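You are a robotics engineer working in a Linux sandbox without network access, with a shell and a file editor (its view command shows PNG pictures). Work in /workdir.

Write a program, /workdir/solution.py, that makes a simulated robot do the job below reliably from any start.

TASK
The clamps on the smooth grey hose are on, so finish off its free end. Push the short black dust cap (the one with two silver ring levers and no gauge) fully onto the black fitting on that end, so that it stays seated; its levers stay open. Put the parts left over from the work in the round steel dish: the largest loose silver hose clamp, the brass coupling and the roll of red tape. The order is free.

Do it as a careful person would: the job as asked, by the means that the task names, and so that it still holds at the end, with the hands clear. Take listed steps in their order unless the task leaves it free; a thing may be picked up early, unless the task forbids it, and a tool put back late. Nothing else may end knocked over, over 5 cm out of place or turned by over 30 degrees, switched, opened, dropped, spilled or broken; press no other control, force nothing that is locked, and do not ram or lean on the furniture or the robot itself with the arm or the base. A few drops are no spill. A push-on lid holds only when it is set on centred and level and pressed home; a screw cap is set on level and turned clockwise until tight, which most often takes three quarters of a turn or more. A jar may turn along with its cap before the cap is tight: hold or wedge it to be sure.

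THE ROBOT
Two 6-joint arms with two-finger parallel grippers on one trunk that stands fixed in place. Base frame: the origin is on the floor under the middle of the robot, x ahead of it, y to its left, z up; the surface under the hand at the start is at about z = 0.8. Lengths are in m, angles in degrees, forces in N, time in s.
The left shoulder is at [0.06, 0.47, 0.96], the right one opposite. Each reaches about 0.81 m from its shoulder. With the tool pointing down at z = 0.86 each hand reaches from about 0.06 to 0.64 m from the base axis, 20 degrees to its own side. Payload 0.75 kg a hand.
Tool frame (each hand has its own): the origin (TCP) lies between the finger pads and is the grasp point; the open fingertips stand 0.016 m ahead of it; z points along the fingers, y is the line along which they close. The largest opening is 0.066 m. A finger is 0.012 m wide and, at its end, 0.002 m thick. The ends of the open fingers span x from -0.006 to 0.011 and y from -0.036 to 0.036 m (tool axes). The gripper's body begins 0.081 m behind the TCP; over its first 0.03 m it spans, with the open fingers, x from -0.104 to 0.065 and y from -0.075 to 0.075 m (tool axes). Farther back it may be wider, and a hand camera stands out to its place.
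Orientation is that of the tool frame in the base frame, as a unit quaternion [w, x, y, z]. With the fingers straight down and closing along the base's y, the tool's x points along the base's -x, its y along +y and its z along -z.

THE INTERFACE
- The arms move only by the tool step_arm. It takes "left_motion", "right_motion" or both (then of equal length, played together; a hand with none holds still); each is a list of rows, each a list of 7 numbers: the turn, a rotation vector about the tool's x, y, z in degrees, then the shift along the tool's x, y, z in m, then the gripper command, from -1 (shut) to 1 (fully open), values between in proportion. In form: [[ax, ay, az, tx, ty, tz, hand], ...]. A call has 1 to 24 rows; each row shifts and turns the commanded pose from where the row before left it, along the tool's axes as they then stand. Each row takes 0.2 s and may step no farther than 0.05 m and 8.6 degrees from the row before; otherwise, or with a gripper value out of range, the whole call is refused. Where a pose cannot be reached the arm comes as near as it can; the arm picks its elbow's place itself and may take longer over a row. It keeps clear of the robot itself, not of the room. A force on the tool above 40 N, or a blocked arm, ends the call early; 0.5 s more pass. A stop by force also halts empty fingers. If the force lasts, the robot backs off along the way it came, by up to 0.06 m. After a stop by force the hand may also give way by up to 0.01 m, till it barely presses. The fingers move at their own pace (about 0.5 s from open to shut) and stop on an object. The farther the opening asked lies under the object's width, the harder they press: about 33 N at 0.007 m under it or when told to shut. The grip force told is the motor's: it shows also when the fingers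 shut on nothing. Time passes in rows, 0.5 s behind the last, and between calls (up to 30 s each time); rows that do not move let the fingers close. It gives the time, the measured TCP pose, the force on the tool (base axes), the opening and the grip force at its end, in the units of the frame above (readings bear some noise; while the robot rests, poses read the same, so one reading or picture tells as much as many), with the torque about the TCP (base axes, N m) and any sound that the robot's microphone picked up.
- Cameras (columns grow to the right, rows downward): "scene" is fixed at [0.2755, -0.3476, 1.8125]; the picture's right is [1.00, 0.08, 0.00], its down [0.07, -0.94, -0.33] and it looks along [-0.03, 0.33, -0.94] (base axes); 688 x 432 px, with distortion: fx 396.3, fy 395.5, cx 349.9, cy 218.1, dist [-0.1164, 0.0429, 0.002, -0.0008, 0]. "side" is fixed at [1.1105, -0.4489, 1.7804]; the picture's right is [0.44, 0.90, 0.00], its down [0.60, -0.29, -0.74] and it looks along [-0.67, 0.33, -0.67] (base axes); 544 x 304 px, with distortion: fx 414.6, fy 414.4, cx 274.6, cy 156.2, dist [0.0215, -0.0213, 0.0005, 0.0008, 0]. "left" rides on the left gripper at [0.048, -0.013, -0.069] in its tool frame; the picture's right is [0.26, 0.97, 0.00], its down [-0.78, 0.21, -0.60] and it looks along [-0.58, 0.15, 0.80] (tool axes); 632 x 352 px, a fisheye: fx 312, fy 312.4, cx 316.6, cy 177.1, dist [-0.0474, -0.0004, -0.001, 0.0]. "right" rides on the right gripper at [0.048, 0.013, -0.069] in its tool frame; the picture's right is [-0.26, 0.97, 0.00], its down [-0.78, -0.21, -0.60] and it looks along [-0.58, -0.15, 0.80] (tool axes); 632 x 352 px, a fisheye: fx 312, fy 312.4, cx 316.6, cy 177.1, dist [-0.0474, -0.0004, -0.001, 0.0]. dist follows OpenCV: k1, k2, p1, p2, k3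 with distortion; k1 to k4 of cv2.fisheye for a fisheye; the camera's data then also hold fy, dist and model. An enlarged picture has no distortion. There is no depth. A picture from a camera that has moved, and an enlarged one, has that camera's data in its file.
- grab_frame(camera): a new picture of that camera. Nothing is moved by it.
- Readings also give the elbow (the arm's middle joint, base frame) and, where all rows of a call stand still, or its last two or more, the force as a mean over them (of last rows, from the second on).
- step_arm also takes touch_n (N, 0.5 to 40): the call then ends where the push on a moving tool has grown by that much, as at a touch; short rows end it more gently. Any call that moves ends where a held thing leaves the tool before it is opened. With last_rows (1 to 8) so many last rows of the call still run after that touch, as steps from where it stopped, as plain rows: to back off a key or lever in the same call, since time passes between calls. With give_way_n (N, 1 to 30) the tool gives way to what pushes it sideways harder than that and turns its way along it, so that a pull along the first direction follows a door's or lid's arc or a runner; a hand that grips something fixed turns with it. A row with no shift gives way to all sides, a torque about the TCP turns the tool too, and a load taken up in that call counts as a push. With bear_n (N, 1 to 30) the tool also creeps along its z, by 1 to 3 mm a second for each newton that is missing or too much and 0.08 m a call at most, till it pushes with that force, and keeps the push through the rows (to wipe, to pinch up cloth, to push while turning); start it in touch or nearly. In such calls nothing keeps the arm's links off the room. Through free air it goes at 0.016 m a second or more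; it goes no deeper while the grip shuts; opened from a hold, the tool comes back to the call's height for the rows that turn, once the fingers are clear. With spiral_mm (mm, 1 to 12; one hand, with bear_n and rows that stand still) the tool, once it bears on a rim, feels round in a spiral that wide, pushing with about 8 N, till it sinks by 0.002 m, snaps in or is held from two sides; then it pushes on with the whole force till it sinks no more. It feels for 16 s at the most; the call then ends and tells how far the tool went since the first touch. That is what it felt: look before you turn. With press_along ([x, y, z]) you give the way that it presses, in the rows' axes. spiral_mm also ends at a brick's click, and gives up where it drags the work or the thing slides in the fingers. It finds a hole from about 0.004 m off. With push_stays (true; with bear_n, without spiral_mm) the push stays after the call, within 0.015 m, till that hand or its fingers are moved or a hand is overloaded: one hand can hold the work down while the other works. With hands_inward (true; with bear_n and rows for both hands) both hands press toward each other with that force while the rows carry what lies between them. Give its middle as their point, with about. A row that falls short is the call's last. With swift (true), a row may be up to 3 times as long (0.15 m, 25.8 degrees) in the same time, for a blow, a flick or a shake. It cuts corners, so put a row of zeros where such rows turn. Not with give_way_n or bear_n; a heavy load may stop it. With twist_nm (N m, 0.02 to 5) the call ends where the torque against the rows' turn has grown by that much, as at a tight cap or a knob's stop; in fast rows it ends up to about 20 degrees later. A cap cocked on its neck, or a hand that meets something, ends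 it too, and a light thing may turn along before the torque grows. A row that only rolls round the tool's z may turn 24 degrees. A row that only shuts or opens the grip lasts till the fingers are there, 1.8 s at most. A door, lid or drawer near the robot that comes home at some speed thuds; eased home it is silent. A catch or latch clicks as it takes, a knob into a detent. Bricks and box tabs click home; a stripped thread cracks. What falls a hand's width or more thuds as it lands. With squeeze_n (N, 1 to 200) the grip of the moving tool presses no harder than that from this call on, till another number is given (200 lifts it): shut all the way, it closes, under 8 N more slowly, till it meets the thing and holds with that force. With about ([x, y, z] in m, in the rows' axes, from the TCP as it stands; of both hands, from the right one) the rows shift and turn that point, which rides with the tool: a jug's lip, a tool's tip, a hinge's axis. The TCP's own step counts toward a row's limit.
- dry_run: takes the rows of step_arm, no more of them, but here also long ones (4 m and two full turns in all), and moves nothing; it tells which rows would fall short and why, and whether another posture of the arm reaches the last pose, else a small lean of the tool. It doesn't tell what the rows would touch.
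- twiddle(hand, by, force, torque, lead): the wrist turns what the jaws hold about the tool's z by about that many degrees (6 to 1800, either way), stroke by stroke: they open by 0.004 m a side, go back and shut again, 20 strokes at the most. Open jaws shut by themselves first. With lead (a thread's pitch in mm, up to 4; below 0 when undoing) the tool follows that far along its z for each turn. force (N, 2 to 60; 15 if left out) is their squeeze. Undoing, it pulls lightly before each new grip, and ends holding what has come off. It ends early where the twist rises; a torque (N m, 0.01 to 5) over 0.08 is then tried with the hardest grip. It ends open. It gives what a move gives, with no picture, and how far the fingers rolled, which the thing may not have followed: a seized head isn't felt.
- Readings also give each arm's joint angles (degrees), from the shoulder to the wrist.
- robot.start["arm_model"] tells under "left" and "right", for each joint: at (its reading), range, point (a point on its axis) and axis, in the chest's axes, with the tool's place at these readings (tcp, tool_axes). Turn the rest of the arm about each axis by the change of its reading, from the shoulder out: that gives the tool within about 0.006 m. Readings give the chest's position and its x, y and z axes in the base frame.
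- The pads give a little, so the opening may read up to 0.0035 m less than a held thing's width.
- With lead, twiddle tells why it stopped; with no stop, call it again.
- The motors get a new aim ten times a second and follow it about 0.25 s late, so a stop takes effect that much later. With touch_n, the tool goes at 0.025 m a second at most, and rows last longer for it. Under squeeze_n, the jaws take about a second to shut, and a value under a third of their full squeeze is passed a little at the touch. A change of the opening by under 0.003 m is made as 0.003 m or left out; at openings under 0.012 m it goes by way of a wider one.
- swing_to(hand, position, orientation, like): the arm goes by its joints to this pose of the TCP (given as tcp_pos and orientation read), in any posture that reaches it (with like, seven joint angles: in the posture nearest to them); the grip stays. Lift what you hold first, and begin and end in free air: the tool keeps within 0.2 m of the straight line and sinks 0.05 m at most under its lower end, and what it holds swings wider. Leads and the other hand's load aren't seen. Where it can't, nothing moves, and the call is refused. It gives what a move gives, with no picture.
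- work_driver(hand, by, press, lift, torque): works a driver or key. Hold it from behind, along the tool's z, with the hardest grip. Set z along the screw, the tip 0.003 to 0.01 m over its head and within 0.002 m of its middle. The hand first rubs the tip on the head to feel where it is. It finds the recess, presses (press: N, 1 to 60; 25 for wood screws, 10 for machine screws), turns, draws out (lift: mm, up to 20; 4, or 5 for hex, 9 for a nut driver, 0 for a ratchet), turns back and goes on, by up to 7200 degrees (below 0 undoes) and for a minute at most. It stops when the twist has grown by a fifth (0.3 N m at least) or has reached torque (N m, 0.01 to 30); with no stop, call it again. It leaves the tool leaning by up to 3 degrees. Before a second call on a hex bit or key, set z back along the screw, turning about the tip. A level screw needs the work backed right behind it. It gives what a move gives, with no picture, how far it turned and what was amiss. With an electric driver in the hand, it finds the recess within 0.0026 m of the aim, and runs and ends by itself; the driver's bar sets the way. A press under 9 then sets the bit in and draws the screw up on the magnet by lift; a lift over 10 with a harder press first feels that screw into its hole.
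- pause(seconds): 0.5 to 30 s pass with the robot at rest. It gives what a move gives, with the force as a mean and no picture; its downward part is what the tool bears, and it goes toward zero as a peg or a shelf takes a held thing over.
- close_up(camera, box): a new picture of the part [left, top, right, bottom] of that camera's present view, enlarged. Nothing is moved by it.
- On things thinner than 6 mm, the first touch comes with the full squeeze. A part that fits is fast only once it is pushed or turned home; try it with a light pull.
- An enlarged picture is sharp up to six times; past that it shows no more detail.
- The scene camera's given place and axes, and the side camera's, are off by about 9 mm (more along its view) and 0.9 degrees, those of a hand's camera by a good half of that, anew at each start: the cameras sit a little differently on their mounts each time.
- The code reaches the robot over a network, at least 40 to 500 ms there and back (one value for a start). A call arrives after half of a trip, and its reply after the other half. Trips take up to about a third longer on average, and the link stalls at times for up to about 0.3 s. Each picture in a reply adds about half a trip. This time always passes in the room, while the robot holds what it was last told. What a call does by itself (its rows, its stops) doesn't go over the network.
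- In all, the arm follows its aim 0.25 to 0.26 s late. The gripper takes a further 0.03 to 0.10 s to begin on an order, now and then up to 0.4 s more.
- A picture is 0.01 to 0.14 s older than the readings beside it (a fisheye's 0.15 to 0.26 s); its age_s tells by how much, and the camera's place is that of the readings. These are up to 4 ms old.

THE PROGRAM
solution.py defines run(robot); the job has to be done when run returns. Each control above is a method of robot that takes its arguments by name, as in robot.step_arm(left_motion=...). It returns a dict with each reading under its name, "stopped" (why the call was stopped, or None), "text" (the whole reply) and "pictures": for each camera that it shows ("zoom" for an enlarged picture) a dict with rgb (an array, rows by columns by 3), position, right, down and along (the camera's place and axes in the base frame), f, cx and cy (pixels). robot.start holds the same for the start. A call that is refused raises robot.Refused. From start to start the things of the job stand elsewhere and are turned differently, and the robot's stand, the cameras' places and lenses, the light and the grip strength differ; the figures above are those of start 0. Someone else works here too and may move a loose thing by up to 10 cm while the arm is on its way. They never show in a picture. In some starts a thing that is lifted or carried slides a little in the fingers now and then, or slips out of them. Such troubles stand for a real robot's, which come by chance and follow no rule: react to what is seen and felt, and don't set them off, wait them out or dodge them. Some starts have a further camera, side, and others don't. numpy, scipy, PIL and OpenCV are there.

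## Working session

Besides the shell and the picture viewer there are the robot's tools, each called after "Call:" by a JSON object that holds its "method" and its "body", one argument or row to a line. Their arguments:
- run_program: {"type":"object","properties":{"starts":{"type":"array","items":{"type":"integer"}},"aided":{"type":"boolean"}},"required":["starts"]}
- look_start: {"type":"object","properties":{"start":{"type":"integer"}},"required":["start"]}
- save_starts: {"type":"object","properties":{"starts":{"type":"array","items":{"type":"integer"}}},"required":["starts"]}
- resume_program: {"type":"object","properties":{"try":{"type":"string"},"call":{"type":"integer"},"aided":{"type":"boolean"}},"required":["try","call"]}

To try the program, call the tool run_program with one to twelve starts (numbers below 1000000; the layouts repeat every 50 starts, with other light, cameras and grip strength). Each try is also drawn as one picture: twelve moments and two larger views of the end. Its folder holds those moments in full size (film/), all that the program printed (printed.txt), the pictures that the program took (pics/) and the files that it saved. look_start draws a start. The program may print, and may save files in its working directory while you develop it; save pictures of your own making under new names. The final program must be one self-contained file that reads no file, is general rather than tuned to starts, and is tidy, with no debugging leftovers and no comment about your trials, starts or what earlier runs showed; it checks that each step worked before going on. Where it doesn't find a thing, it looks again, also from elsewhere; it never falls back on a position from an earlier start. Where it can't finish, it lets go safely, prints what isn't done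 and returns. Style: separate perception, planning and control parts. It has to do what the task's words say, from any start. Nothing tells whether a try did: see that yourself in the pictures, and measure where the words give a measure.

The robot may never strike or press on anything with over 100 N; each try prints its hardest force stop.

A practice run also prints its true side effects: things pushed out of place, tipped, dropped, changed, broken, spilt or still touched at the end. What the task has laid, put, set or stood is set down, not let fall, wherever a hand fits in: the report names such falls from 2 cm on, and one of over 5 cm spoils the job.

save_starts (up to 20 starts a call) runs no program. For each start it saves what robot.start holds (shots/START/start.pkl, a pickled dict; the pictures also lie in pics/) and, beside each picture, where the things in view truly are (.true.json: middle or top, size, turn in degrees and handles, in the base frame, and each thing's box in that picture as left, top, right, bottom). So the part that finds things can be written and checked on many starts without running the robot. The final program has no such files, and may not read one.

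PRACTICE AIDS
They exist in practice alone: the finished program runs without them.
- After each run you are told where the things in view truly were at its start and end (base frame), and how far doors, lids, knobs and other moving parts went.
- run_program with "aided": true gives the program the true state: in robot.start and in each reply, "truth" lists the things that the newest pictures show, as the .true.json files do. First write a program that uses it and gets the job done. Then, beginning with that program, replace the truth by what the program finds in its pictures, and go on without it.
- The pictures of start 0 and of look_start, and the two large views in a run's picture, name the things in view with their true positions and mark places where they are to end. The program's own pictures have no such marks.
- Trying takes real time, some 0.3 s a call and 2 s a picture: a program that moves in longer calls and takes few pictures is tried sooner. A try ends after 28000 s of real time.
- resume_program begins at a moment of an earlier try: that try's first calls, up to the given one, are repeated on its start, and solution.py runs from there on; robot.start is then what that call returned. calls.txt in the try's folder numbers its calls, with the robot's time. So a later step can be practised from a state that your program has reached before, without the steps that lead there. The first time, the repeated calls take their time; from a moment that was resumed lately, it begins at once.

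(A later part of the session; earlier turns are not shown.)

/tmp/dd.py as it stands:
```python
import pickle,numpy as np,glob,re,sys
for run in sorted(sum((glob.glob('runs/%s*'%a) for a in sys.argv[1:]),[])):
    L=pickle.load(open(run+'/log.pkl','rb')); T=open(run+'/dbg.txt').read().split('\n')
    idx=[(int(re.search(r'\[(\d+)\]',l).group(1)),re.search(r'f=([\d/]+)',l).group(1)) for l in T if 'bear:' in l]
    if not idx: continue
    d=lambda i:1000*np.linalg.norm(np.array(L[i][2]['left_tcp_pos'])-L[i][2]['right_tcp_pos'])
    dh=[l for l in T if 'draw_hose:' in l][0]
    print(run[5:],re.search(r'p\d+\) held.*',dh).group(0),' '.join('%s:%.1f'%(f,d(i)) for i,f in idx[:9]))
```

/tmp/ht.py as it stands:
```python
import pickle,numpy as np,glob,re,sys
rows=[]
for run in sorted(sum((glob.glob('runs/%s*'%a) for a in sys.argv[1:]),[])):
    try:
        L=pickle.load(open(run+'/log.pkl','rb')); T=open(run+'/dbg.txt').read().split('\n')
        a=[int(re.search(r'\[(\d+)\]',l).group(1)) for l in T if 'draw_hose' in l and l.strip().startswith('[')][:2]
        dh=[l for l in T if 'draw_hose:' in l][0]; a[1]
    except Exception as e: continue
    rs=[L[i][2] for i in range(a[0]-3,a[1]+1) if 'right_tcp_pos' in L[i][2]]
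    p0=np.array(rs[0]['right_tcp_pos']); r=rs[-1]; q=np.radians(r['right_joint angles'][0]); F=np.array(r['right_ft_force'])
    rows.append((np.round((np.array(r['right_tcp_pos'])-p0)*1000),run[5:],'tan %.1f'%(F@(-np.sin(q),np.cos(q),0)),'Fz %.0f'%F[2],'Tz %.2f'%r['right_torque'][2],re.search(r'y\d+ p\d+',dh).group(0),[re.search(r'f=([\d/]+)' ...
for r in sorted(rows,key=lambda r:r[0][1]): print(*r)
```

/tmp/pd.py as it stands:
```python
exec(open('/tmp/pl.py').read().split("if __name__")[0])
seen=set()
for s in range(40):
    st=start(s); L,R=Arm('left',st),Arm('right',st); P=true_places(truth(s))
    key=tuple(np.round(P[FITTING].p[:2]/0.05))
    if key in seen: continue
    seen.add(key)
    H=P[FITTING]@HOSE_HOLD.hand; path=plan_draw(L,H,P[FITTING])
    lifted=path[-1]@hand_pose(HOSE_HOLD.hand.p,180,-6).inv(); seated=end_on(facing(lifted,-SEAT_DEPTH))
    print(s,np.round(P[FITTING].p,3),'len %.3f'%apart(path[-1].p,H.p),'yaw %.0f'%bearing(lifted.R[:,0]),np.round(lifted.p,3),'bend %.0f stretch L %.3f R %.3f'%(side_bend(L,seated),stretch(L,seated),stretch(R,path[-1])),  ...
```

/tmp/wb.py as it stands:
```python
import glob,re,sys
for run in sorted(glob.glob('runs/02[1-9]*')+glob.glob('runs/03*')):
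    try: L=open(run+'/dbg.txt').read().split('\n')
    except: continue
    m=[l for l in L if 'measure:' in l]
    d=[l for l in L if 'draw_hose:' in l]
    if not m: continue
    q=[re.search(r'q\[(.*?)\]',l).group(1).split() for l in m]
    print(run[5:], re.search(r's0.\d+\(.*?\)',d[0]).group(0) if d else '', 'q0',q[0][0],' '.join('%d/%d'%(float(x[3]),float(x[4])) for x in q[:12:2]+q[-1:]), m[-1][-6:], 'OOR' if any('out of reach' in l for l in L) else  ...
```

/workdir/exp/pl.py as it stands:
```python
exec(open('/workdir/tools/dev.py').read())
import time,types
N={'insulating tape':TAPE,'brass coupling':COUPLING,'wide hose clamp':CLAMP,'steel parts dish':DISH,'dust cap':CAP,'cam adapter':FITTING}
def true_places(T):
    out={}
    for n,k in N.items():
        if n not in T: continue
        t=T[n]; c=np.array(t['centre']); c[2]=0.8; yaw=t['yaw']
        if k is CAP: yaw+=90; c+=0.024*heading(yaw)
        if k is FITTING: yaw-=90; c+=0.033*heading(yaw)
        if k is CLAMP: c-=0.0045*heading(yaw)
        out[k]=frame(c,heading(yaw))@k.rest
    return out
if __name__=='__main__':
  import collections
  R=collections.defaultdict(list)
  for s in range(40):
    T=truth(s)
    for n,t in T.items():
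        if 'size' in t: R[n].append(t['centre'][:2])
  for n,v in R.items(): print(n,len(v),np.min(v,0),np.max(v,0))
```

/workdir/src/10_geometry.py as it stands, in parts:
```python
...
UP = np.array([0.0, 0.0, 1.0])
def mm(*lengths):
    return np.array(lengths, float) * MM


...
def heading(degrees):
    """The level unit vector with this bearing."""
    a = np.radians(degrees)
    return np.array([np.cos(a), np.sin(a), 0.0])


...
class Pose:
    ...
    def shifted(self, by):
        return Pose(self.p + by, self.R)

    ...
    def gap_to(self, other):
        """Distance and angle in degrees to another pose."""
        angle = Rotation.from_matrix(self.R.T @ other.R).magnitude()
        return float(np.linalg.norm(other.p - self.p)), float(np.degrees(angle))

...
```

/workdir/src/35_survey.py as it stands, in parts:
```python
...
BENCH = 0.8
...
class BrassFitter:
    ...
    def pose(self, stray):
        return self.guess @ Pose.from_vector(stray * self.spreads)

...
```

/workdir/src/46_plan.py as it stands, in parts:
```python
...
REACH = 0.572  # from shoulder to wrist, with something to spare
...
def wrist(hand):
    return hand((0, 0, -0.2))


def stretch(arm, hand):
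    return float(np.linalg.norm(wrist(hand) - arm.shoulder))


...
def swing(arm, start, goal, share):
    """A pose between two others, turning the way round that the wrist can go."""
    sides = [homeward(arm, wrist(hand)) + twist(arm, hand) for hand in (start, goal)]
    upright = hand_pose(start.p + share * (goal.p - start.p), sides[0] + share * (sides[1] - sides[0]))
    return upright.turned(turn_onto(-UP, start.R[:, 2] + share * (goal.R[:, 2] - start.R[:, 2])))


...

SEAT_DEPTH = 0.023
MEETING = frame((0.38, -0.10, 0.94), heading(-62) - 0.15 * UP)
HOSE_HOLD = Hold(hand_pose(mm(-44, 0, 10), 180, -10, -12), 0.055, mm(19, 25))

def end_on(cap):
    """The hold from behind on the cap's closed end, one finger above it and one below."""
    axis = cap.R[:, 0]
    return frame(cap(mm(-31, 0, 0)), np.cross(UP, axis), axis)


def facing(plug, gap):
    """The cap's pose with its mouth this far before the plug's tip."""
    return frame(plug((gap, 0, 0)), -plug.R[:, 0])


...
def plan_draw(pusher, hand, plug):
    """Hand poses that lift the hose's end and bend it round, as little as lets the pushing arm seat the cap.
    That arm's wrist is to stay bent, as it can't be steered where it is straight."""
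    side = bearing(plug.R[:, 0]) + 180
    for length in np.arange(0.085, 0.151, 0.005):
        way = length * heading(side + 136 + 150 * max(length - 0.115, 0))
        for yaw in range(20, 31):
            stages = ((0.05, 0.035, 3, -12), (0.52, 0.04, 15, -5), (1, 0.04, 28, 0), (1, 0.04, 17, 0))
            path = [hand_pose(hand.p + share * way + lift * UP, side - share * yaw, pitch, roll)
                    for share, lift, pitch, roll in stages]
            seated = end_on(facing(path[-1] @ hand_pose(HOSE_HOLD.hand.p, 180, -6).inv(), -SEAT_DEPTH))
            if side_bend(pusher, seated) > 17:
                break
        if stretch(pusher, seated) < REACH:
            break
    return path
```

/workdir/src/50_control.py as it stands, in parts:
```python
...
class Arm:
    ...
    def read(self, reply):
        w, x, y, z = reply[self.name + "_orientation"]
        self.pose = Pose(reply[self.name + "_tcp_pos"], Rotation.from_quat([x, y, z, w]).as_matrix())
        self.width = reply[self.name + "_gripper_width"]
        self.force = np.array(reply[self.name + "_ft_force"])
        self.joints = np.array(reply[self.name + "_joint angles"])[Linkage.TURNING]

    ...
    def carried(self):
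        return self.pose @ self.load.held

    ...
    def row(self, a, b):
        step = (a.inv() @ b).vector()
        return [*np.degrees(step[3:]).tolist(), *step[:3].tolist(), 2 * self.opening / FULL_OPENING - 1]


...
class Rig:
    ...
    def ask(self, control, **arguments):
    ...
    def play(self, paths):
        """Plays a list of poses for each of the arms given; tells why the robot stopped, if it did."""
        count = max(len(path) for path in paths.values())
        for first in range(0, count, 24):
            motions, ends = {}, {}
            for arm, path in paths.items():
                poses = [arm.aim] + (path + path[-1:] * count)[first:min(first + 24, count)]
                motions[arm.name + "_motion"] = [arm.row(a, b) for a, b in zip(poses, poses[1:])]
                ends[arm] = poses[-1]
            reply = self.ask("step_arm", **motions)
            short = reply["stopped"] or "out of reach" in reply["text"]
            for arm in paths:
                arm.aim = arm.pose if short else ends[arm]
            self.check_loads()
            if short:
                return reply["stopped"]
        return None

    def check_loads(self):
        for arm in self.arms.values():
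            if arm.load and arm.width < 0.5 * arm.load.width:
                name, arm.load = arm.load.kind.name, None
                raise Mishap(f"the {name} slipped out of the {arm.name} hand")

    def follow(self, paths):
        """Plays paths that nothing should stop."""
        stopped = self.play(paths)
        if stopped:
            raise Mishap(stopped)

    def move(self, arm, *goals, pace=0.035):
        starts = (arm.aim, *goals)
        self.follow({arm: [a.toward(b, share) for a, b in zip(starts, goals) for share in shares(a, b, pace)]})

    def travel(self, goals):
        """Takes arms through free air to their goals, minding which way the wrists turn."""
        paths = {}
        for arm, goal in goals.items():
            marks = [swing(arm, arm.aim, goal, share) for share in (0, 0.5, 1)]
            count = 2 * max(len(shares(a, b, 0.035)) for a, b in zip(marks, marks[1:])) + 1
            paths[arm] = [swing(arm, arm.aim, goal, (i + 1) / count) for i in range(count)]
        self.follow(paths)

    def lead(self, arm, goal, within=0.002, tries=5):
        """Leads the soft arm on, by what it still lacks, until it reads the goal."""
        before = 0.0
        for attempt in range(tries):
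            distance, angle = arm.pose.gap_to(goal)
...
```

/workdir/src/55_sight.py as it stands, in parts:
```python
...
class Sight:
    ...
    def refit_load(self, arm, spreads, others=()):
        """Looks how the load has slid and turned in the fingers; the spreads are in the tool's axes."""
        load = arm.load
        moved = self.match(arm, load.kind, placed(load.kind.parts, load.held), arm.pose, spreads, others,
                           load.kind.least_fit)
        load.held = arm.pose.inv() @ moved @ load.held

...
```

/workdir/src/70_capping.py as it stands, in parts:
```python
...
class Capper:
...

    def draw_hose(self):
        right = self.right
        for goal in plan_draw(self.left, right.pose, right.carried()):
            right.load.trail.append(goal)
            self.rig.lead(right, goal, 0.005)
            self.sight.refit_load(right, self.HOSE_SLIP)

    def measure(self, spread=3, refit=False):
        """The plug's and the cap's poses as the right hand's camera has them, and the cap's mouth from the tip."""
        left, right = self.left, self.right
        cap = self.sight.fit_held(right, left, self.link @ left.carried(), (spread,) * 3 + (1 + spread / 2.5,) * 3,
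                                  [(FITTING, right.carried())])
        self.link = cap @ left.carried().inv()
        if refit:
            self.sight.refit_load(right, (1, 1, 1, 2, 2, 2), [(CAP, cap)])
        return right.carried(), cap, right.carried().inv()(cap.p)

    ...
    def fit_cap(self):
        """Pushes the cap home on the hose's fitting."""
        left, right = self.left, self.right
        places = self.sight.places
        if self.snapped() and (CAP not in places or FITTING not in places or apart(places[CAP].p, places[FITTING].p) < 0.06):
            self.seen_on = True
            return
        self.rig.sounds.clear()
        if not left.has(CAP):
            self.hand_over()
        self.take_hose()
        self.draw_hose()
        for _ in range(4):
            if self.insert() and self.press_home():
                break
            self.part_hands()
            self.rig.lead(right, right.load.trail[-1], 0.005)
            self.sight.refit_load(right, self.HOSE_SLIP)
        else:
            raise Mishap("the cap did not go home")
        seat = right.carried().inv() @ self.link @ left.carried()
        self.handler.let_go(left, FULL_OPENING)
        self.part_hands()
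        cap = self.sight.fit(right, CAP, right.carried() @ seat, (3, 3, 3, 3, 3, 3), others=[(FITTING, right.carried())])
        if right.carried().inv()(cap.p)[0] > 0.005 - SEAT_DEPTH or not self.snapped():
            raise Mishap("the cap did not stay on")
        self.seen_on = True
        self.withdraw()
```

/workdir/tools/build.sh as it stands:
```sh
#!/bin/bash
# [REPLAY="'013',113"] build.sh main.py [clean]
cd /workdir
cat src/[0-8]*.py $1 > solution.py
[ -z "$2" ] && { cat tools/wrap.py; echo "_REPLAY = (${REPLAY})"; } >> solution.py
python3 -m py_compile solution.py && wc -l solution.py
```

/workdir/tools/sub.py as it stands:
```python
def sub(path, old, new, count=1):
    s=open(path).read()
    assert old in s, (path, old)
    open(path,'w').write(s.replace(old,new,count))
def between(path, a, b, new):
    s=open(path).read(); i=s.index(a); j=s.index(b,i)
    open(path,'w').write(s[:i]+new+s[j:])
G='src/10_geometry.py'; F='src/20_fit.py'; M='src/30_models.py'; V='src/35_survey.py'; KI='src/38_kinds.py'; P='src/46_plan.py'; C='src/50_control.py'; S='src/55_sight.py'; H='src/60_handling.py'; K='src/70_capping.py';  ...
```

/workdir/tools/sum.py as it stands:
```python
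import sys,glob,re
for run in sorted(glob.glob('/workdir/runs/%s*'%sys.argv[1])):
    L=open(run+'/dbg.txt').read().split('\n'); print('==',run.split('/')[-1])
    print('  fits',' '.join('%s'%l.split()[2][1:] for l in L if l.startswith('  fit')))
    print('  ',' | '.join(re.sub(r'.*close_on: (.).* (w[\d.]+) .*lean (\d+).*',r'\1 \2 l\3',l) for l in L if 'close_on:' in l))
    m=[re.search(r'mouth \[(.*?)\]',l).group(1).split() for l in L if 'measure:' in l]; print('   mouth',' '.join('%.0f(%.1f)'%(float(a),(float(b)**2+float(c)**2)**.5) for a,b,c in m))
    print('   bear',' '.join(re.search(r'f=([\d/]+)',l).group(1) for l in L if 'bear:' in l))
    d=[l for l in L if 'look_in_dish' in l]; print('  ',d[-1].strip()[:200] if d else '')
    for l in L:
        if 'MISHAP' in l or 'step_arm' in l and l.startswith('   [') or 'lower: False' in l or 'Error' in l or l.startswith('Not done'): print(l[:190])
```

```bash
cd /workdir; grep -h "out of reach" runs/0[23]*/dbg.txt | sed 's/.*step_arm *//' | cut -c1-100 | sed 's/[0-9]\+/N/g' | sort | uniq -c; python3 - <<'EOF'
exec(open('tools/sub.py').read())
between(C, "            motions, ends = {}, {}", "    def check_loads", '''            legs = {arm: [arm.aim] + (path + path[-1:] * count)[first:min(first + 24, count)]
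                    for arm, path in paths.items()}
            reply = self.ask("step_arm", **{arm.name + "_motion": [arm.row(a, b) for a, b in zip(leg, leg[1:])]
                                            for arm, leg in legs.items()})
            short = {name: int(row) for name, row in re.findall(r"(\\w+) hand out of reach\\D*(\\d+)", reply["text"])}
            for arm, leg in legs.items():
                arm.aim = leg[min([len(leg) - 1, *short.values()])]
            for arm in self.arms.values():
                if reply["stopped"] or arm.name in short:
                    arm.aim = arm.pose
            self.check_loads()
            if reply["stopped"] or short:
                return reply["stopped"]
        return None

''')
sub(C, '''            paths[arm] = [swing(arm, arm.aim, goal, (i + 1) / count) for i in range(count)]
        self.follow(paths)
''', '''            paths[arm] = [swing(arm, arm.aim, goal, (i + 1) / count) for i in range(count)]
        self.follow(paths)
        for arm, goal in goals.items():
            if arm.pose.gap_to(arm.aim)[0] > 0.03:
                arm.aim = arm.pose
                self.move(arm, goal)
''')
sub(P, "0.055, mm(19, 25))", "0.055, mm(19, 29))")
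sub(P, "SEAT_DEPTH = 0.023\n", "SEAT_DEPTH = 0.023\nPUSHING_REACH = 0.578\n")
sub(P, "np.arange(0.085, 0.151, 0.005):\n        way = length * heading(side + 136 + 150 * max(length - 0.115, 0))", "np.arange(0.085, 0.156, 0.005):\n        way = length * heading(92)")
sub(P, "if stretch(pusher, seated) < REACH:", "if stretch(pusher, seated) < (REACH if length < 0.11 else PUSHING_REACH):")
s=open(P).read()
open(P,'w').write(s+'''

def plan_lift(plug):
    """How much higher a drooping plug has to be for the pushing hand to keep clear of the bench."""
    return float(np.clip(BENCH + 0.145 - wrist(end_on(facing(plug, -SEAT_DEPTH)))[2], 0, 0.03))
''')
between(K, "    def draw_hose", "    def measure", '''    def carry_hose(self, goal):
        self.right.load.trail.append(goal)
        self.rig.lead(self.right, goal, 0.005)
        self.sight.refit_load(self.right, self.HOSE_SLIP)

    def draw_hose(self):
        right = self.right
        for goal in plan_draw(self.left, right.pose, right.carried()):
            self.carry_hose(goal)
        lift = plan_lift(right.carried())
        if lift > 0.005:
            self.carry_hose(right.load.trail[-1].shifted(lift * UP))

''')
sub(K, '''            self.rig.lead(right, right.load.trail[-1], 0.005)
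            self.sight.refit_load(right, self.HOSE_SLIP)
''', '''            self.carry_hose(right.load.trail[-1])
''')
EOF
tools/build.sh src/90_main.py; python3 /tmp/pd.py
```

```text
      7    MISHAP in stow the brass coupling is out of reach
      6    MISHAP in stow the wide clamp is out of reach
      7 While dealing with the brass coupling: the brass coupling is out of reach.
      6 While dealing with the wide clamp: the wide clamp is out of reach.
      6 ["left hand out of reach, approached as far as the arm can: row N (row N: the arm can't take that po
      1 ["right hand out of reach, approached as far as the arm can: row N (row N: the arm can't take that p
      1 ['left hand out of reach, approached as far as the arm can: row N (row N: joint N at its end (N is
     49 ['left hand out of reach, approached as far as the arm can: row N (row N: joint N at its end (N is a
     26 ['left hand out of reach, approached as far as the arm can: row N (row N: joint N, N at its end (N i
      1 ['right hand out of reach, approached as far as the arm can: row N (row N: the arm would meet the ot
2010 solution.py
0 [ 0.453 -0.309  0.821] len 0.125 yaw 109 [ 0.468 -0.172  0.875] bend 18 stretch L 0.576 R 0.495 twistR 85
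1 [ 0.453 -0.209  0.821] len 0.085 yaw 112 [ 0.467 -0.113  0.875] bend 18 stretch L 0.526 R 0.526 twistR 82
2 [ 0.453 -0.259  0.821] len 0.085 yaw 110 [ 0.469 -0.162  0.875] bend 17 stretch L 0.568 R 0.501 twistR 85
8 [ 0.503 -0.259  0.821] len 0.110 yaw 114 [ 0.515 -0.138  0.875] bend 17 stretch L 0.574 R 0.559 twistR 88
20 [ 0.503 -0.308  0.821] len 0.155 yaw 113 [ 0.514 -0.142  0.875] bend 18 stretch L 0.578 R 0.555 twistR 88
23 [ 0.503 -0.209  0.821] len 0.085 yaw 115 [ 0.515 -0.114  0.875] bend 17 stretch L 0.555 R 0.572 twistR 87
```

```bash
cd /workdir; python3 - <<'EOF'
exec(open('tools/sub.py').read())
sub(P, "PUSHING_REACH = 0.578\n", "")
sub(P, "(REACH if length < 0.11 else PUSHING_REACH)", "REACH")
EOF
tools/build.sh src/90_main.py; python3 /tmp/pd.py
```

```text
2009 solution.py
0 [ 0.453 -0.309  0.821] len 0.135 yaw 110 [ 0.467 -0.162  0.875] bend 17 stretch L 0.567 R 0.500 twistR 84
1 [ 0.453 -0.209  0.821] len 0.085 yaw 112 [ 0.467 -0.113  0.875] bend 18 stretch L 0.526 R 0.526 twistR 82
2 [ 0.453 -0.259  0.821] len 0.085 yaw 110 [ 0.469 -0.162  0.875] bend 17 stretch L 0.568 R 0.501 twistR 85
8 [ 0.503 -0.259  0.821] len 0.115 yaw 114 [ 0.515 -0.133  0.875] bend 17 stretch L 0.570 R 0.561 twistR 88
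20 [ 0.503 -0.308  0.821] len 0.155 yaw 113 [ 0.514 -0.142  0.875] bend 18 stretch L 0.578 R 0.555 twistR 88
23 [ 0.503 -0.209  0.821] len 0.085 yaw 115 [ 0.515 -0.114  0.875] bend 17 stretch L 0.555 R 0.572 twistR 87
```

Call:
{"method": "run_program", "body": {
  "starts": [81,70,75,83,84,73]
}}

```text
start 81: the program ran to its end; ended at 411 s after 244 calls; force stops 0; side effects: none; picture: runs/032_start81/film.png
truly, at the start (base frame, m): wide hose clamp middle [0.439, 0.056, 0.805], turned 138.0 degrees; steel parts dish middle [0.409, 0.194, 0.821], turned 81.0 degrees; cam adapter middle [0.528, -0.331, 0.817], turned -132.0 degrees; brass coupling middle [0.319, -0.034, 0.814], turned 46.0 degrees; insulating tape middle [0.345, -0.153, 0.809], turned 136.0 degrees; dust cap second cam lever middle [0.391, -0.104, 0.818], turned to 125.0 degrees (shut 0.0, open 125.0); dust cap middle [0.419, -0.07, 0.818], turned 90.0 degrees; dust cap first cam lever middle [0.391, -0.036, 0.818], turned to 125.0 degrees (shut 0.0, open 125.0); wide clamp screw middle [0.416, 0.06, 0.805], turned to -0.0 degrees (shut 0.0, open 720.0); outlet hose middle [0.658, -0.318, 0.847]; nut driver middle [0.578, -0.028, 0.816], turned 94.0 degrees; gauge coupler first cam lever middle [0.559, 0.191, 0.818], turned to 0.0 degrees (shut 0.0, open 125.0); test valve lever middle [0.566, 0.265, 0.845], turned to 0.0 degrees (shut 0.0, open 90.0); timber offcut middle [0.69, -0.314, 0.818], turned 90.0 degrees; gauge coupler middle [0.582, 0.24, 0.827], turned -177.0 degrees; gauge coupler second cam lever middle [0.61, 0.193, 0.818], turned to 0.0 degrees (shut 0.0, open 125.0)
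truly, at the end (base frame, m): wide hose clamp middle [0.399, 0.168, 0.819], turned -94.0 degrees; steel parts dish middle [0.405, 0.203, 0.821], turned 83.0 degrees; cam adapter middle [0.526, -0.334, 0.817], turned -130.0 degrees; brass coupling middle [0.441, 0.21, 0.828], turned 89.0 degrees; insulating tape middle [0.383, 0.222, 0.823], turned 144.0 degrees; dust cap first cam lever middle [0.505, -0.354, 0.831], turned to 125.0 degrees (shut 0.0, open 125.0); dust cap middle [0.504, -0.31, 0.821], turned -130.0 degrees; dust cap second cam lever middle [0.547, -0.303, 0.811], turned to 125.0 degrees (shut 0.0, open 125.0); test valve lever middle [0.566, 0.265, 0.845], turned to 0.0 degrees (shut 0.0, open 90.0); wide clamp screw middle [0.409, 0.147, 0.819], turned to 0.0 degrees (shut 0.0, open 720.0); gauge coupler middle [0.582, 0.24, 0.827], turned -177.0 degrees; outlet hose middle [0.657, -0.319, 0.848]
truly, parts that move: dust cap second cam lever turns from 0 (shut) to 125 (open) degrees: 125 at the start, 125 to 125 on the way, 125 at the end; dust cap first cam lever turns from 0 (shut) to 125 (open) degrees: 125 at the start, 125 to 125 on the way, 125 at the end; wide clamp screw turns from 0 (shut) to 720 (open) degrees: -0 at the start, -0 to -0 on the way, 0 at the end; gauge coupler first cam lever turns from 0 (shut) to 125 (open) degrees: 0 at the start, 0 to 0 on the way, 0 at the end; test valve lever turns from 0 (shut) to 90 (open) degrees: 0 at the start, 0 to 0 on the way, 0 at the end; gauge coupler second cam lever turns from 0 (shut) to 125 (open) degrees: 0 at the start, 0 to 0 on the way, 0 at the end; rear clamp screw turns from 0 (shut) to 1980 (open) degrees: 0 at the start, 0 to 0 on the way, 0 at the end; gauge needle turns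 from 0 (shut) to 270 (open) degrees: 0 at the start, 0 to 0 on the way, 0 at the end

start 70: the program ran to its end; ended at 381 s after 252 calls; force stops 0; side effects: none; picture: runs/032_start70/film.png
truly, at the start (base frame, m): wide hose clamp middle [0.495, 0.053, 0.805], turned 121.0 degrees; steel parts dish middle [0.425, 0.18, 0.821], turned -90.0 degrees; cam adapter middle [0.528, -0.331, 0.817], turned -132.0 degrees; brass coupling middle [0.339, 0.038, 0.814], turned -91.0 degrees; insulating tape middle [0.337, -0.259, 0.809], turned -6.0 degrees; dust cap first cam lever middle [0.391, -0.036, 0.818], turned to 125.0 degrees (shut 0.0, open 125.0); wide clamp screw middle [0.474, 0.065, 0.805], turned to -0.0 degrees (shut 0.0, open 720.0); dust cap middle [0.419, -0.07, 0.818], turned 90.0 degrees; dust cap second cam lever middle [0.391, -0.104, 0.818], turned to 125.0 degrees (shut 0.0, open 125.0); gauge coupler first cam lever middle [0.559, 0.191, 0.818], turned to 0.0 degrees (shut 0.0, open 125.0); nut driver middle [0.578, -0.028, 0.816], turned 94.0 degrees; rear clamp screw middle [0.534, -0.359, 0.827], turned to 0.0 degrees (shut 0.0, open 1980.0); test valve lever middle [0.566, 0.265, 0.845], turned to 0.0 degrees (shut 0.0, open 90.0); gauge coupler middle [0.582, 0.24, 0.827], turned -177.0 degrees; gauge coupler second cam lever middle [0.61, 0.193, 0.818], turned to 0.0 degrees (shut 0.0, open 125.0); outlet hose middle [0.658, -0.318, 0.847]
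truly, at the end (base frame, m): wide hose clamp middle [0.411, 0.158, 0.819], turned 23.0 degrees; steel parts dish middle [0.425, 0.182, 0.821], turned -90.0 degrees; cam adapter middle [0.527, -0.336, 0.817], turned -130.0 degrees; brass coupling middle [0.459, 0.173, 0.828], turned -103.0 degrees; insulating tape middle [0.414, 0.21, 0.823], turned 20.0 degrees; dust cap first cam lever middle [0.505, -0.356, 0.827], turned to 125.0 degrees (shut 0.0, open 125.0); rear clamp screw middle [0.534, -0.365, 0.828], turned to 0.9 degrees (shut 0.0, open 1980.0); dust cap middle [0.505, -0.312, 0.821], turned -130.0 degrees; dust cap second cam lever middle [0.548, -0.304, 0.815], turned to 125.0 degrees (shut 0.0, open 125.0); test valve lever middle [0.566, 0.265, 0.845], turned to 0.0 degrees (shut 0.0, open 90.0); wide clamp screw middle [0.425, 0.177, 0.819], turned to 0.0 degrees (shut 0.0, open 720.0); gauge needle middle [0.583, 0.219, 0.855], turned to 0.0 degrees (shut 0.0, open 270.0); outlet hose middle [0.658, -0.319, 0.848]; gauge coupler middle [0.582, 0.24, 0.827], turned -177.0 degrees
truly, parts that move: dust cap first cam lever turns from 0 (shut) to 125 (open) degrees: 125 at the start, 125 to 125 on the way, 125 at the end; wide clamp screw turns from 0 (shut) to 720 (open) degrees: -0 at the start, -0 to -0 on the way, 0 at the end; dust cap second cam lever turns from 0 (shut) to 125 (open) degrees: 125 at the start, 125 to 125 on the way, 125 at the end; gauge coupler first cam lever turns from 0 (shut) to 125 (open) degrees: 0 at the start, 0 to 0 on the way, 0 at the end; rear clamp screw turns from 0 (shut) to 1980 (open) degrees: 0 at the start, 0 to 0.9 on the way, 0.9 at the end; test valve lever turns from 0 (shut) to 90 (open) degrees: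 0 at the start, 0 to 0 on the way, 0 at the end; gauge coupler second cam lever turns from 0 (shut) to 125 (open) degrees: 0 at the start, 0 to 0 on the way, 0 at the end; pump rocker switch turns from -12 (shut) to 12 (open) degrees: -12 at the start, -12 to -12 on the way, -12 at the end

start 75: the program ran to its end; ended at 401 s after 250 calls; force stops 1, the hardest at 40 N; side effects: none; picture: runs/032_start75/film.png
truly, at the start (base frame, m): wide hose clamp middle [0.458, 0.023, 0.805], turned 15.0 degrees; steel parts dish middle [0.367, 0.164, 0.821], turned -164.0 degrees; cam adapter middle [0.528, -0.331, 0.817], turned -132.0 degrees; brass coupling middle [0.333, -0.046, 0.814], turned -173.0 degrees; insulating tape middle [0.324, -0.122, 0.809], turned 98.0 degrees; dust cap second cam lever middle [0.391, -0.104, 0.818], turned to 125.0 degrees (shut 0.0, open 125.0); dust cap first cam lever middle [0.391, -0.036, 0.818], turned to 125.0 degrees (shut 0.0, open 125.0); dust cap middle [0.419, -0.07, 0.818], turned 90.0 degrees; wide clamp screw middle [0.475, 0.04, 0.805], turned to -0.0 degrees (shut 0.0, open 720.0); rear clamp screw middle [0.534, -0.359, 0.827], turned to 0.0 degrees (shut 0.0, open 1980.0); gauge coupler first cam lever middle [0.559, 0.191, 0.818], turned to 0.0 degrees (shut 0.0, open 125.0); nut driver middle [0.578, -0.028, 0.816], turned 94.0 degrees; test valve lever middle [0.566, 0.265, 0.845], turned to 0.0 degrees (shut 0.0, open 90.0); gauge coupler middle [0.582, 0.24, 0.827], turned -177.0 degrees; gauge coupler second cam lever middle [0.61, 0.193, 0.818], turned to 0.0 degrees (shut 0.0, open 125.0); outlet hose middle [0.658, -0.318, 0.847]
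truly, at the end (base frame, m): wide hose clamp middle [0.354, 0.13, 0.821], turned 108.0 degrees; steel parts dish middle [0.367, 0.164, 0.821], turned -164.0 degrees; cam adapter middle [0.527, -0.337, 0.817], turned -130.0 degrees; brass coupling middle [0.393, 0.16, 0.828], turned -106.0 degrees; insulating tape middle [0.35, 0.187, 0.823], turned 97.0 degrees; dust cap first cam lever middle [0.506, -0.357, 0.828], turned to 125.0 degrees (shut 0.0, open 125.0); rear clamp screw middle [0.535, -0.366, 0.828], turned to 0.0 degrees (shut 0.0, open 1980.0); dust cap middle [0.505, -0.313, 0.821], turned -129.0 degrees; battery plug middle [0.635, 0.537, 0.893], turned 90.0 degrees; dust cap second cam lever middle [0.548, -0.305, 0.814], turned to 125.0 degrees (shut 0.0, open 125.0); pump rocker switch middle [0.631, 0.594, 0.869], turned to -12.0 degrees (shut -12.0, open 12.0); test valve lever middle [0.566, 0.265, 0.845], turned to 0.0 degrees (shut 0.0, open 90.0); wide clamp screw middle [0.336, 0.146, 0.819], turned to 0.0 degrees (shut 0.0, open 720.0); battery lead middle [0.694, 0.643, 0.987]; worn rubber gasket middle [0.655, 0.45, 0.802], turned 90.0 degrees; gauge needle middle [0.583, 0.219, 0.855], turned to 0.0 degrees (shut 0.0, open 270.0)
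truly, parts that move: dust cap second cam lever turns from 0 (shut) to 125 (open) degrees: 125 at the start, 125 to 125 on the way, 125 at the end; dust cap first cam lever turns from 0 (shut) to 125 (open) degrees: 125 at the start, 125 to 125 on the way, 125 at the end; wide clamp screw turns from 0 (shut) to 720 (open) degrees: -0 at the start, -0 to -0 on the way, 0 at the end; rear clamp screw turns from 0 (shut) to 1980 (open) degrees: 0 at the start, 0 to 0 on the way, 0 at the end; gauge coupler first cam lever turns from 0 (shut) to 125 (open) degrees: 0 at the start, 0 to 0 on the way, 0 at the end; test valve lever turns from 0 (shut) to 90 (open) degrees: 0 at the start, 0 to 0 on the way, 0 at the end; gauge coupler second cam lever turns from 0 (shut) to 125 (open) degrees: 0 at the start, 0 to 0 on the way, 0 at the end; pump rocker switch turns from -12 (shut) to 12 (open) degrees: -12 at the start, -12 to -12 on the way, -12 at the end

start 83: the program ran to its end; ended at 416 s after 267 calls; force stops 1, the hardest at 40 N; side effects: none; picture: runs/032_start83/film.png
truly, at the start (base frame, m): wide hose clamp middle [0.483, 0.034, 0.805], turned 97.0 degrees; steel parts dish middle [0.431, 0.185, 0.821], turned -155.0 degrees; cam adapter middle [0.528, -0.331, 0.817], turned -132.0 degrees; brass coupling middle [0.331, -0.037, 0.814], turned -5.0 degrees; insulating tape middle [0.319, -0.163, 0.809], turned 47.0 degrees; dust cap second cam lever middle [0.391, -0.104, 0.818], turned to 125.0 degrees (shut 0.0, open 125.0); dust cap middle [0.419, -0.07, 0.818], turned 90.0 degrees; dust cap first cam lever middle [0.391, -0.036, 0.818], turned to 125.0 degrees (shut 0.0, open 125.0); wide clamp screw middle [0.469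, 0.053, 0.805], turned to -0.0 degrees (shut 0.0, open 720.0); rear clamp screw middle [0.534, -0.359, 0.827], turned to 0.0 degrees (shut 0.0, open 1980.0); gauge coupler first cam lever middle [0.559, 0.191, 0.818], turned to 0.0 degrees (shut 0.0, open 125.0); test valve lever middle [0.566, 0.265, 0.845], turned to 0.0 degrees (shut 0.0, open 90.0); nut driver middle [0.578, -0.028, 0.816], turned 94.0 degrees; gauge coupler middle [0.582, 0.24, 0.827], turned -177.0 degrees; gauge coupler second cam lever middle [0.61, 0.193, 0.818], turned to 0.0 degrees (shut 0.0, open 125.0); outlet hose middle [0.658, -0.318, 0.847]
truly, at the end (base frame, m): wide hose clamp middle [0.414, 0.16, 0.819], turned 30.0 degrees; steel parts dish middle [0.425, 0.187, 0.821], turned -160.0 degrees; cam adapter middle [0.527, -0.336, 0.817], turned -130.0 degrees; brass coupling middle [0.461, 0.195, 0.828], turned 80.0 degrees; insulating tape middle [0.405, 0.21, 0.823], turned 84.0 degrees; dust cap first cam lever middle [0.505, -0.356, 0.822], turned to 125.0 degrees (shut 0.0, open 125.0); dust cap middle [0.505, -0.312, 0.821], turned -130.0 degrees; dust cap second cam lever middle [0.549, -0.304, 0.819], turned to 125.0 degrees (shut 0.0, open 125.0); wide clamp screw middle [0.426, 0.181, 0.819], turned to 0.0 degrees (shut 0.0, open 720.0); test valve lever middle [0.566, 0.265, 0.845], turned to 0.0 degrees (shut 0.0, open 90.0); outlet hose middle [0.658, -0.319, 0.848]; gauge coupler middle [0.582, 0.24, 0.827], turned -177.0 degrees
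truly, parts that move: dust cap second cam lever turns from 0 (shut) to 125 (open) degrees: 125 at the start, 125 to 125 on the way, 125 at the end; dust cap first cam lever turns from 0 (shut) to 125 (open) degrees: 125 at the start, 125 to 125 on the way, 125 at the end; wide clamp screw turns from 0 (shut) to 720 (open) degrees: -0 at the start, -0 to -0 on the way, 0 at the end; rear clamp screw turns from 0 (shut) to 1980 (open) degrees: 0 at the start, 0 to 0.2 on the way, 0.2 at the end; gauge coupler first cam lever turns from 0 (shut) to 125 (open) degrees: 0 at the start, 0 to 0 on the way, 0 at the end; test valve lever turns from 0 (shut) to 90 (open) degrees: 0 at the start, 0 to 0 on the way, 0 at the end; gauge coupler second cam lever turns from 0 (shut) to 125 (open) degrees: 0 at the start, 0 to 0 on the way, 0 at the end; pump rocker switch turns from -12 (shut) to 12 (open) degrees: -12 at the start, -12 to -12 on the way, -12 at the end
While dealing with the brass coupling: the left hand lost sight of the brass coupling.

start 84: the program ran to its end; ended at 463 s after 287 calls; force stops 1, the hardest at 40 N; side effects: none; picture: runs/032_start84/film.png
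truly, at the start (base frame, m): wide hose clamp middle [0.472, 0.018, 0.805], turned 48.0 degrees; steel parts dish middle [0.423, 0.19, 0.821], turned 160.0 degrees; cam adapter middle [0.528, -0.331, 0.817], turned -132.0 degrees; brass coupling middle [0.344, -0.047, 0.814], turned -64.0 degrees; insulating tape middle [0.364, -0.235, 0.809], turned -116.0 degrees; dust cap second cam lever middle [0.391, -0.104, 0.818], turned to 125.0 degrees (shut 0.0, open 125.0); dust cap first cam lever middle [0.391, -0.036, 0.818], turned to 125.0 degrees (shut 0.0, open 125.0); dust cap middle [0.419, -0.07, 0.818], turned 90.0 degrees; wide clamp screw middle [0.476, 0.042, 0.805], turned to -0.0 degrees (shut 0.0, open 720.0); nut driver middle [0.578, -0.028, 0.816], turned 94.0 degrees; rear clamp screw middle [0.534, -0.359, 0.827], turned to 0.0 degrees (shut 0.0, open 1980.0); gauge coupler first cam lever middle [0.559, 0.191, 0.818], turned to 0.0 degrees (shut 0.0, open 125.0); test valve lever middle [0.566, 0.265, 0.845], turned to 0.0 degrees (shut 0.0, open 90.0); gauge coupler middle [0.582, 0.24, 0.827], turned -177.0 degrees; gauge coupler second cam lever middle [0.61, 0.193, 0.818], turned to 0.0 degrees (shut 0.0, open 125.0); outlet hose middle [0.658, -0.318, 0.847]
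truly, at the end (base frame, m): wide hose clamp middle [0.403, 0.158, 0.819], turned 6.0 degrees; steel parts dish middle [0.421, 0.188, 0.821], turned 160.0 degrees; cam adapter middle [0.527, -0.336, 0.817], turned -130.0 degrees; brass coupling middle [0.447, 0.164, 0.828], turned 72.0 degrees; insulating tape middle [0.406, 0.21, 0.823], turned -111.0 degrees; dust cap first cam lever middle [0.505, -0.357, 0.823], turned to 125.0 degrees (shut 0.0, open 125.0); rear clamp screw middle [0.535, -0.365, 0.828], turned to 0.0 degrees (shut 0.0, open 1980.0); dust cap middle [0.505, -0.312, 0.821], turned -130.0 degrees; battery plug middle [0.635, 0.537, 0.893], turned 90.0 degrees; dust cap second cam lever middle [0.549, -0.304, 0.818], turned to 125.0 degrees (shut 0.0, open 125.0); pump rocker switch middle [0.631, 0.594, 0.869], turned to -12.0 degrees (shut -12.0, open 12.0); battery isolator knob middle [0.629, 0.661, 0.877], turned to 0.0 degrees (shut 0.0, open 90.0); test valve lever middle [0.566, 0.265, 0.845], turned to 0.0 degrees (shut 0.0, open 90.0); wide clamp screw middle [0.422, 0.172, 0.819], turned to 0.0 degrees (shut 0.0, open 720.0); battery lead middle [0.694, 0.643, 0.987]; worn rubber gasket middle [0.655, 0.45, 0.802], turned 90.0 degrees
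truly, parts that move: dust cap second cam lever turns from 0 (shut) to 125 (open) degrees: 125 at the start, 125 to 125 on the way, 125 at the end; dust cap first cam lever turns from 0 (shut) to 125 (open) degrees: 125 at the start, 125 to 125 on the way, 125 at the end; wide clamp screw turns from 0 (shut) to 720 (open) degrees: -0 at the start, -0 to -0 on the way, 0 at the end; rear clamp screw turns from 0 (shut) to 1980 (open) degrees: 0 at the start, 0 to 0 on the way, 0 at the end; gauge coupler first cam lever turns from 0 (shut) to 125 (open) degrees: 0 at the start, 0 to 0 on the way, 0 at the end; test valve lever turns from 0 (shut) to 90 (open) degrees: 0 at the start, 0 to 0 on the way, 0 at the end; gauge coupler second cam lever turns from 0 (shut) to 125 (open) degrees: 0 at the start, 0 to 0 on the way, 0 at the end; pump rocker switch turns from -12 (shut) to 12 (open) degrees: -12 at the start, -12 to -12 on the way, -12 at the end
While dealing with the wide clamp: the wide clamp slipped out of the left hand.

start 73: the program ran to its end; ended at 372 s after 241 calls; force stops 1, the hardest at 40 N; side effects: none; picture: runs/032_start73/film.png
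truly, at the start (base frame, m): wide hose clamp middle [0.433, 0.163, 0.805], turned 10.0 degrees; steel parts dish middle [0.404, 0.34, 0.821], turned -158.0 degrees; cam adapter middle [0.528, -0.231, 0.817], turned -132.0 degrees; brass coupling middle [0.359, 0.122, 0.814], turned 56.0 degrees; insulating tape middle [0.353, -0.081, 0.809], turned -14.0 degrees; dust cap second cam lever middle [0.391, -0.004, 0.818], turned to 125.0 degrees (shut 0.0, open 125.0); dust cap middle [0.419, 0.03, 0.818], turned 90.0 degrees; dust cap first cam lever middle [0.391, 0.064, 0.818], turned to 125.0 degrees (shut 0.0, open 125.0); wide clamp screw middle [0.451, 0.178, 0.805], turned to -0.0 degrees (shut 0.0, open 720.0); rear clamp screw middle [0.534, -0.259, 0.827], turned to 0.0 degrees (shut 0.0, open 1980.0); nut driver middle [0.578, 0.072, 0.816], turned 94.0 degrees; gauge coupler first cam lever middle [0.559, 0.291, 0.818], turned to 0.0 degrees (shut 0.0, open 125.0); outlet hose middle [0.658, -0.218, 0.847]; test valve lever middle [0.566, 0.365, 0.845], turned to 0.0 degrees (shut 0.0, open 90.0); gauge coupler middle [0.582, 0.34, 0.827], turned -177.0 degrees; gauge coupler second cam lever middle [0.61, 0.293, 0.818], turned to 0.0 degrees (shut 0.0, open 125.0)
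truly, at the end (base frame, m): wide hose clamp middle [0.388, 0.312, 0.819], turned 77.0 degrees; steel parts dish middle [0.401, 0.344, 0.821], turned -158.0 degrees; cam adapter middle [0.527, -0.237, 0.817], turned -130.0 degrees; brass coupling middle [0.432, 0.353, 0.827], turned 64.0 degrees; insulating tape middle [0.39, 0.371, 0.823], turned 156.0 degrees; wide clamp screw middle [0.381, 0.335, 0.819], turned to 0.0 degrees (shut 0.0, open 720.0); test valve lever middle [0.566, 0.365, 0.845], turned to 0.0 degrees (shut 0.0, open 90.0); dust cap first cam lever middle [0.505, -0.257, 0.825], turned to 125.0 degrees (shut 0.0, open 125.0); rear clamp screw middle [0.534, -0.265, 0.828], turned to 0.0 degrees (shut 0.0, open 1980.0); gauge coupler middle [0.582, 0.34, 0.827], turned -177.0 degrees; gauge coupler first cam lever middle [0.559, 0.291, 0.818], turned to 0.0 degrees (shut 0.0, open 125.0); dust cap middle [0.505, -0.212, 0.821], turned -130.0 degrees; gauge coupler second cam lever middle [0.61, 0.293, 0.818], turned to 0.0 degrees (shut 0.0, open 125.0); dust cap second cam lever middle [0.548, -0.204, 0.816], turned to 125.0 degrees (shut 0.0, open 125.0)
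truly, parts that move: dust cap second cam lever turns from 0 (shut) to 125 (open) degrees: 125 at the start, 125 to 125 on the way, 125 at the end; dust cap first cam lever turns from 0 (shut) to 125 (open) degrees: 125 at the start, 125 to 125 on the way, 125 at the end; wide clamp screw turns from 0 (shut) to 720 (open) degrees: -0 at the start, -0 to -0 on the way, 0 at the end; rear clamp screw turns from 0 (shut) to 1980 (open) degrees: 0 at the start, 0 to 0 on the way, 0 at the end; gauge coupler first cam lever turns from 0 (shut) to 125 (open) degrees: 0 at the start, 0 to 0 on the way, 0 at the end; test valve lever turns from 0 (shut) to 90 (open) degrees: 0 at the start, 0 to 0 on the way, 0 at the end; gauge coupler second cam lever turns from 0 (shut) to 125 (open) degrees: 0 at the start, 0 to 0 on the way, 0 at the end; pump rocker switch turns from -12 (shut) to 12 (open) degrees: -12 at the start, -12 to -12 on the way, -12 at the end
While dealing with the brass coupling: the brass coupling slipped out of the left hand.
```

```bash
cd /workdir; python3 tools/sum.py 032 | grep -v '^  fits' | grep -v look_in_dish | cut -c1-230; python3 /tmp/wb.py | grep ^032; python3 /tmp/ht.py 032; python3 /tmp/dd.py 032; cp /tmp/wb.py /tmp/ht.py /tmp/dd.py /tmp/pd.py exp/; mkdir -p exp/src032; cp src/* exp/src032/
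```

```text
== 032_start70
   L w51.2 l3 | L w41.6 l18 | R w12.8 l10 | L w13.8 l1 | R w36.2 l19 | R w25.0 l12
   mouth 46(18.8) 28(1.5) 21(0.7) 15(0.7) 10(0.6) 6(1.1) 3(0.5) -1(0.7) -5(1.4) -11(1.0) -14(1.6) -20(1.5)
   bear 8/8 14/14 19/14 0/0
   [225] step_arm  ['heard: snap']
== 032_start73
   L w51.0 l1 | L w51.2 l2 | L w41.9 l1 | L w13.4 l24 | R w37.0 l26 | R w26.4 l11
   mouth 41(1.2) 30(1.1) 20(1.0) 15(1.6) 10(1.0) 6(1.0) 3(0.6) -2(0.4) -4(0.9) -11(1.0) -16(1.7) -21(1.2)
   bear 8/8 14/14 19/15 0/0
   [19] step_arm stopped in row 6 (left hand): the held thing left the tool; the commanded pose is now the  []
   MISHAP in stow the brass coupling slipped out of the left hand
   [212] step_arm stopped in row 5 (right hand): the force on the tool passed its limit at 40 N (the reading []
   [216] step_arm  ['heard: snap']
== 032_start75
   L w28.8 l13 | L w42.6 l25 | R w13.4 l4 | L w12.8 l10 | R w35.9 l19 | R w22.3 l12
   mouth 44(2.9) 27(5.5) 20(0.9) 17(2.1) 10(0.4) 5(1.6) 3(1.2) 2(1.1) 0(0.6) -5(0.3) -12(1.3) -16(0.4) -18(0.3)
   bear 8/8 14/14 19/19 23/19 0/0
   [221] step_arm stopped in row 2 (right hand): the force on the tool passed its limit at 40 N (the reading []
   [223] step_arm  ['heard: snap']
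== 032_start81
   L w51.0 l17 | L w42.2 l7 | R w13.0 l9 | L w13.6 l4 | R w36.1 l16 | R w26.8 l11
   mouth 51(8.8) 28(0.9) 20(3.4) 17(1.9) 11(1.4) 6(1.7) 2(0.5) 0(0.5) -5(0.9) -10(0.8) -15(0.4) -20(0.7)
   bear 8/8 14/14 19/19 0/0
   [217] step_arm  ['heard: snap']
== 032_start83
   L w29.3 l25 | L w43.2 l15 | R w13.0 l2 | L w13.0 l7 | R w36.0 l17 | R w22.0 l9
   mouth 49(9.2) 30(1.9) 21(1.3) 15(0.9) 10(1.1) 6(1.6) 2(0.6) -2(0.4) -5(0.7) -10(1.4) -16(1.3) -24(2.5)
   bear 8/8 14/14 19/19 23/19 0/0
   MISHAP in close_on the left hand lost sight of the brass coupling
   [239] step_arm stopped in row 3 (right hand): the force on the tool passed its limit at 40 N (the reading []
   [241] step_arm  ['heard: snap']
== 032_start84
   R w51.2 l15 | L w51.2 l4 | L w48.4 l26 | L w43.2 l19 | R w13.2 l7 | L w13.6 l3 | R w36.0 l15 | R w22.0 l11
   mouth 35(4.7) 26(6.6) 21(7.5) 15(1.3) 11(1.7) 5(0.6) 5(0.5) -2(0.3) -6(0.3) -11(0.6) -16(0.8) -18(0.6)
   bear 8/8 14/14 19/17 23/17 0/0
   [70] step_arm stopped in row 3 (left hand): the held thing left the tool; the commanded pose is now the  []
   MISHAP in stow the wide clamp slipped out of the left hand
     [158] lower: False(0.386 0.194 0.834 y120 p0)[ 2.9 -2.7 10.2]
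   [258] step_arm stopped in row 4 (right hand): the force on the tool passed its limit at 40 N (the reading []
   [260] step_arm  ['heard: snap']
032_start70 s0.561(0.518 -0.136 0.870 y107 p21) q0 44. -82/-26 -92/-26 -96/-26 -98/-26 -101/-26 -105/-26 -108/-26 s0.585 
032_start73 s0.575(0.517 -0.114 0.878 y114 p27) q0 45. -94/-18 -92/-17 -94/-16 -96/-16 -100/-16 -107/-16 -110/-16 s0.562 
032_start75 s0.561(0.517 -0.134 0.873 y111 p22) q0 46. -76/-20 -76/-26 -79/-25 -82/-25 -83/-25 -87/-24 -92/-24 s0.578 
032_start81 s0.558(0.518 -0.143 0.874 y109 p20) q0 45. -74/-23 -89/-28 -91/-27 -95/-26 -98/-26 -104/-26 -108/-27 s0.593 
032_start83 s0.559(0.518 -0.136 0.874 y108 p24) q0 45. -94/-23 -89/-24 -92/-24 -96/-24 -100/-24 -105/-24 -108/-24 s0.585 
032_start84 s0.557(0.514 -0.140 0.873 y111 p25) q0 46. -89/-20 -66/-22 -69/-22 -71/-22 -74/-21 -79/-20 -82/-20 s0.566 
[-4. 83. 40.] 032_start73 tan -2.3 Fz -10 Tz -0.49 y114 p27 19/15
[ -9. 154.  29.] 032_start70 tan -8.5 Fz -3 Tz -0.47 y107 p21 19/14
[ -6. 155.  37.] 032_start81 tan -8.5 Fz -7 Tz -0.33 y109 p20 19/19
[ -6. 156.  38.] 032_start75 tan -7.3 Fz -5 Tz -0.34 y111 p22 23/19
[ -7. 156.  36.] 032_start84 tan -10.9 Fz -0 Tz -0.50 y111 p25 23/17
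[ -3. 157.  41.] 032_start83 tan -9.3 Fz -4 Tz -0.39 y108 p24 23/19
032_start70 p21) held[-43.7  -4.1   7.8] 8/8:48.4 14/14:48.2 19/14:48.2 0/0:47.1
032_start73 p27) held[-42.4  -0.2   0.5] 8/8:49.5 14/14:51.9 19/15:49.1 0/0:47.3
032_start75 p22) held[-43.   -1.7   5.9] 8/8:47.5 14/14:46.9 19/19:55.1 23/19:51.2 0/0:45.8
032_start81 p20) held[-40.7  -2.7   2. ] 8/8:39.1 14/14:39.0 19/19:39.3 0/0:37.9
032_start83 p24) held[-43.5  -2.7   6. ] 8/8:45.4 14/14:45.2 19/19:53.2 23/19:49.3 0/0:43.9
032_start84 p25) held[-43.4  -1.7   5.2] 8/8:65.3 14/14:60.5 19/17:70.1 23/17:64.8 0/0:58.8
```

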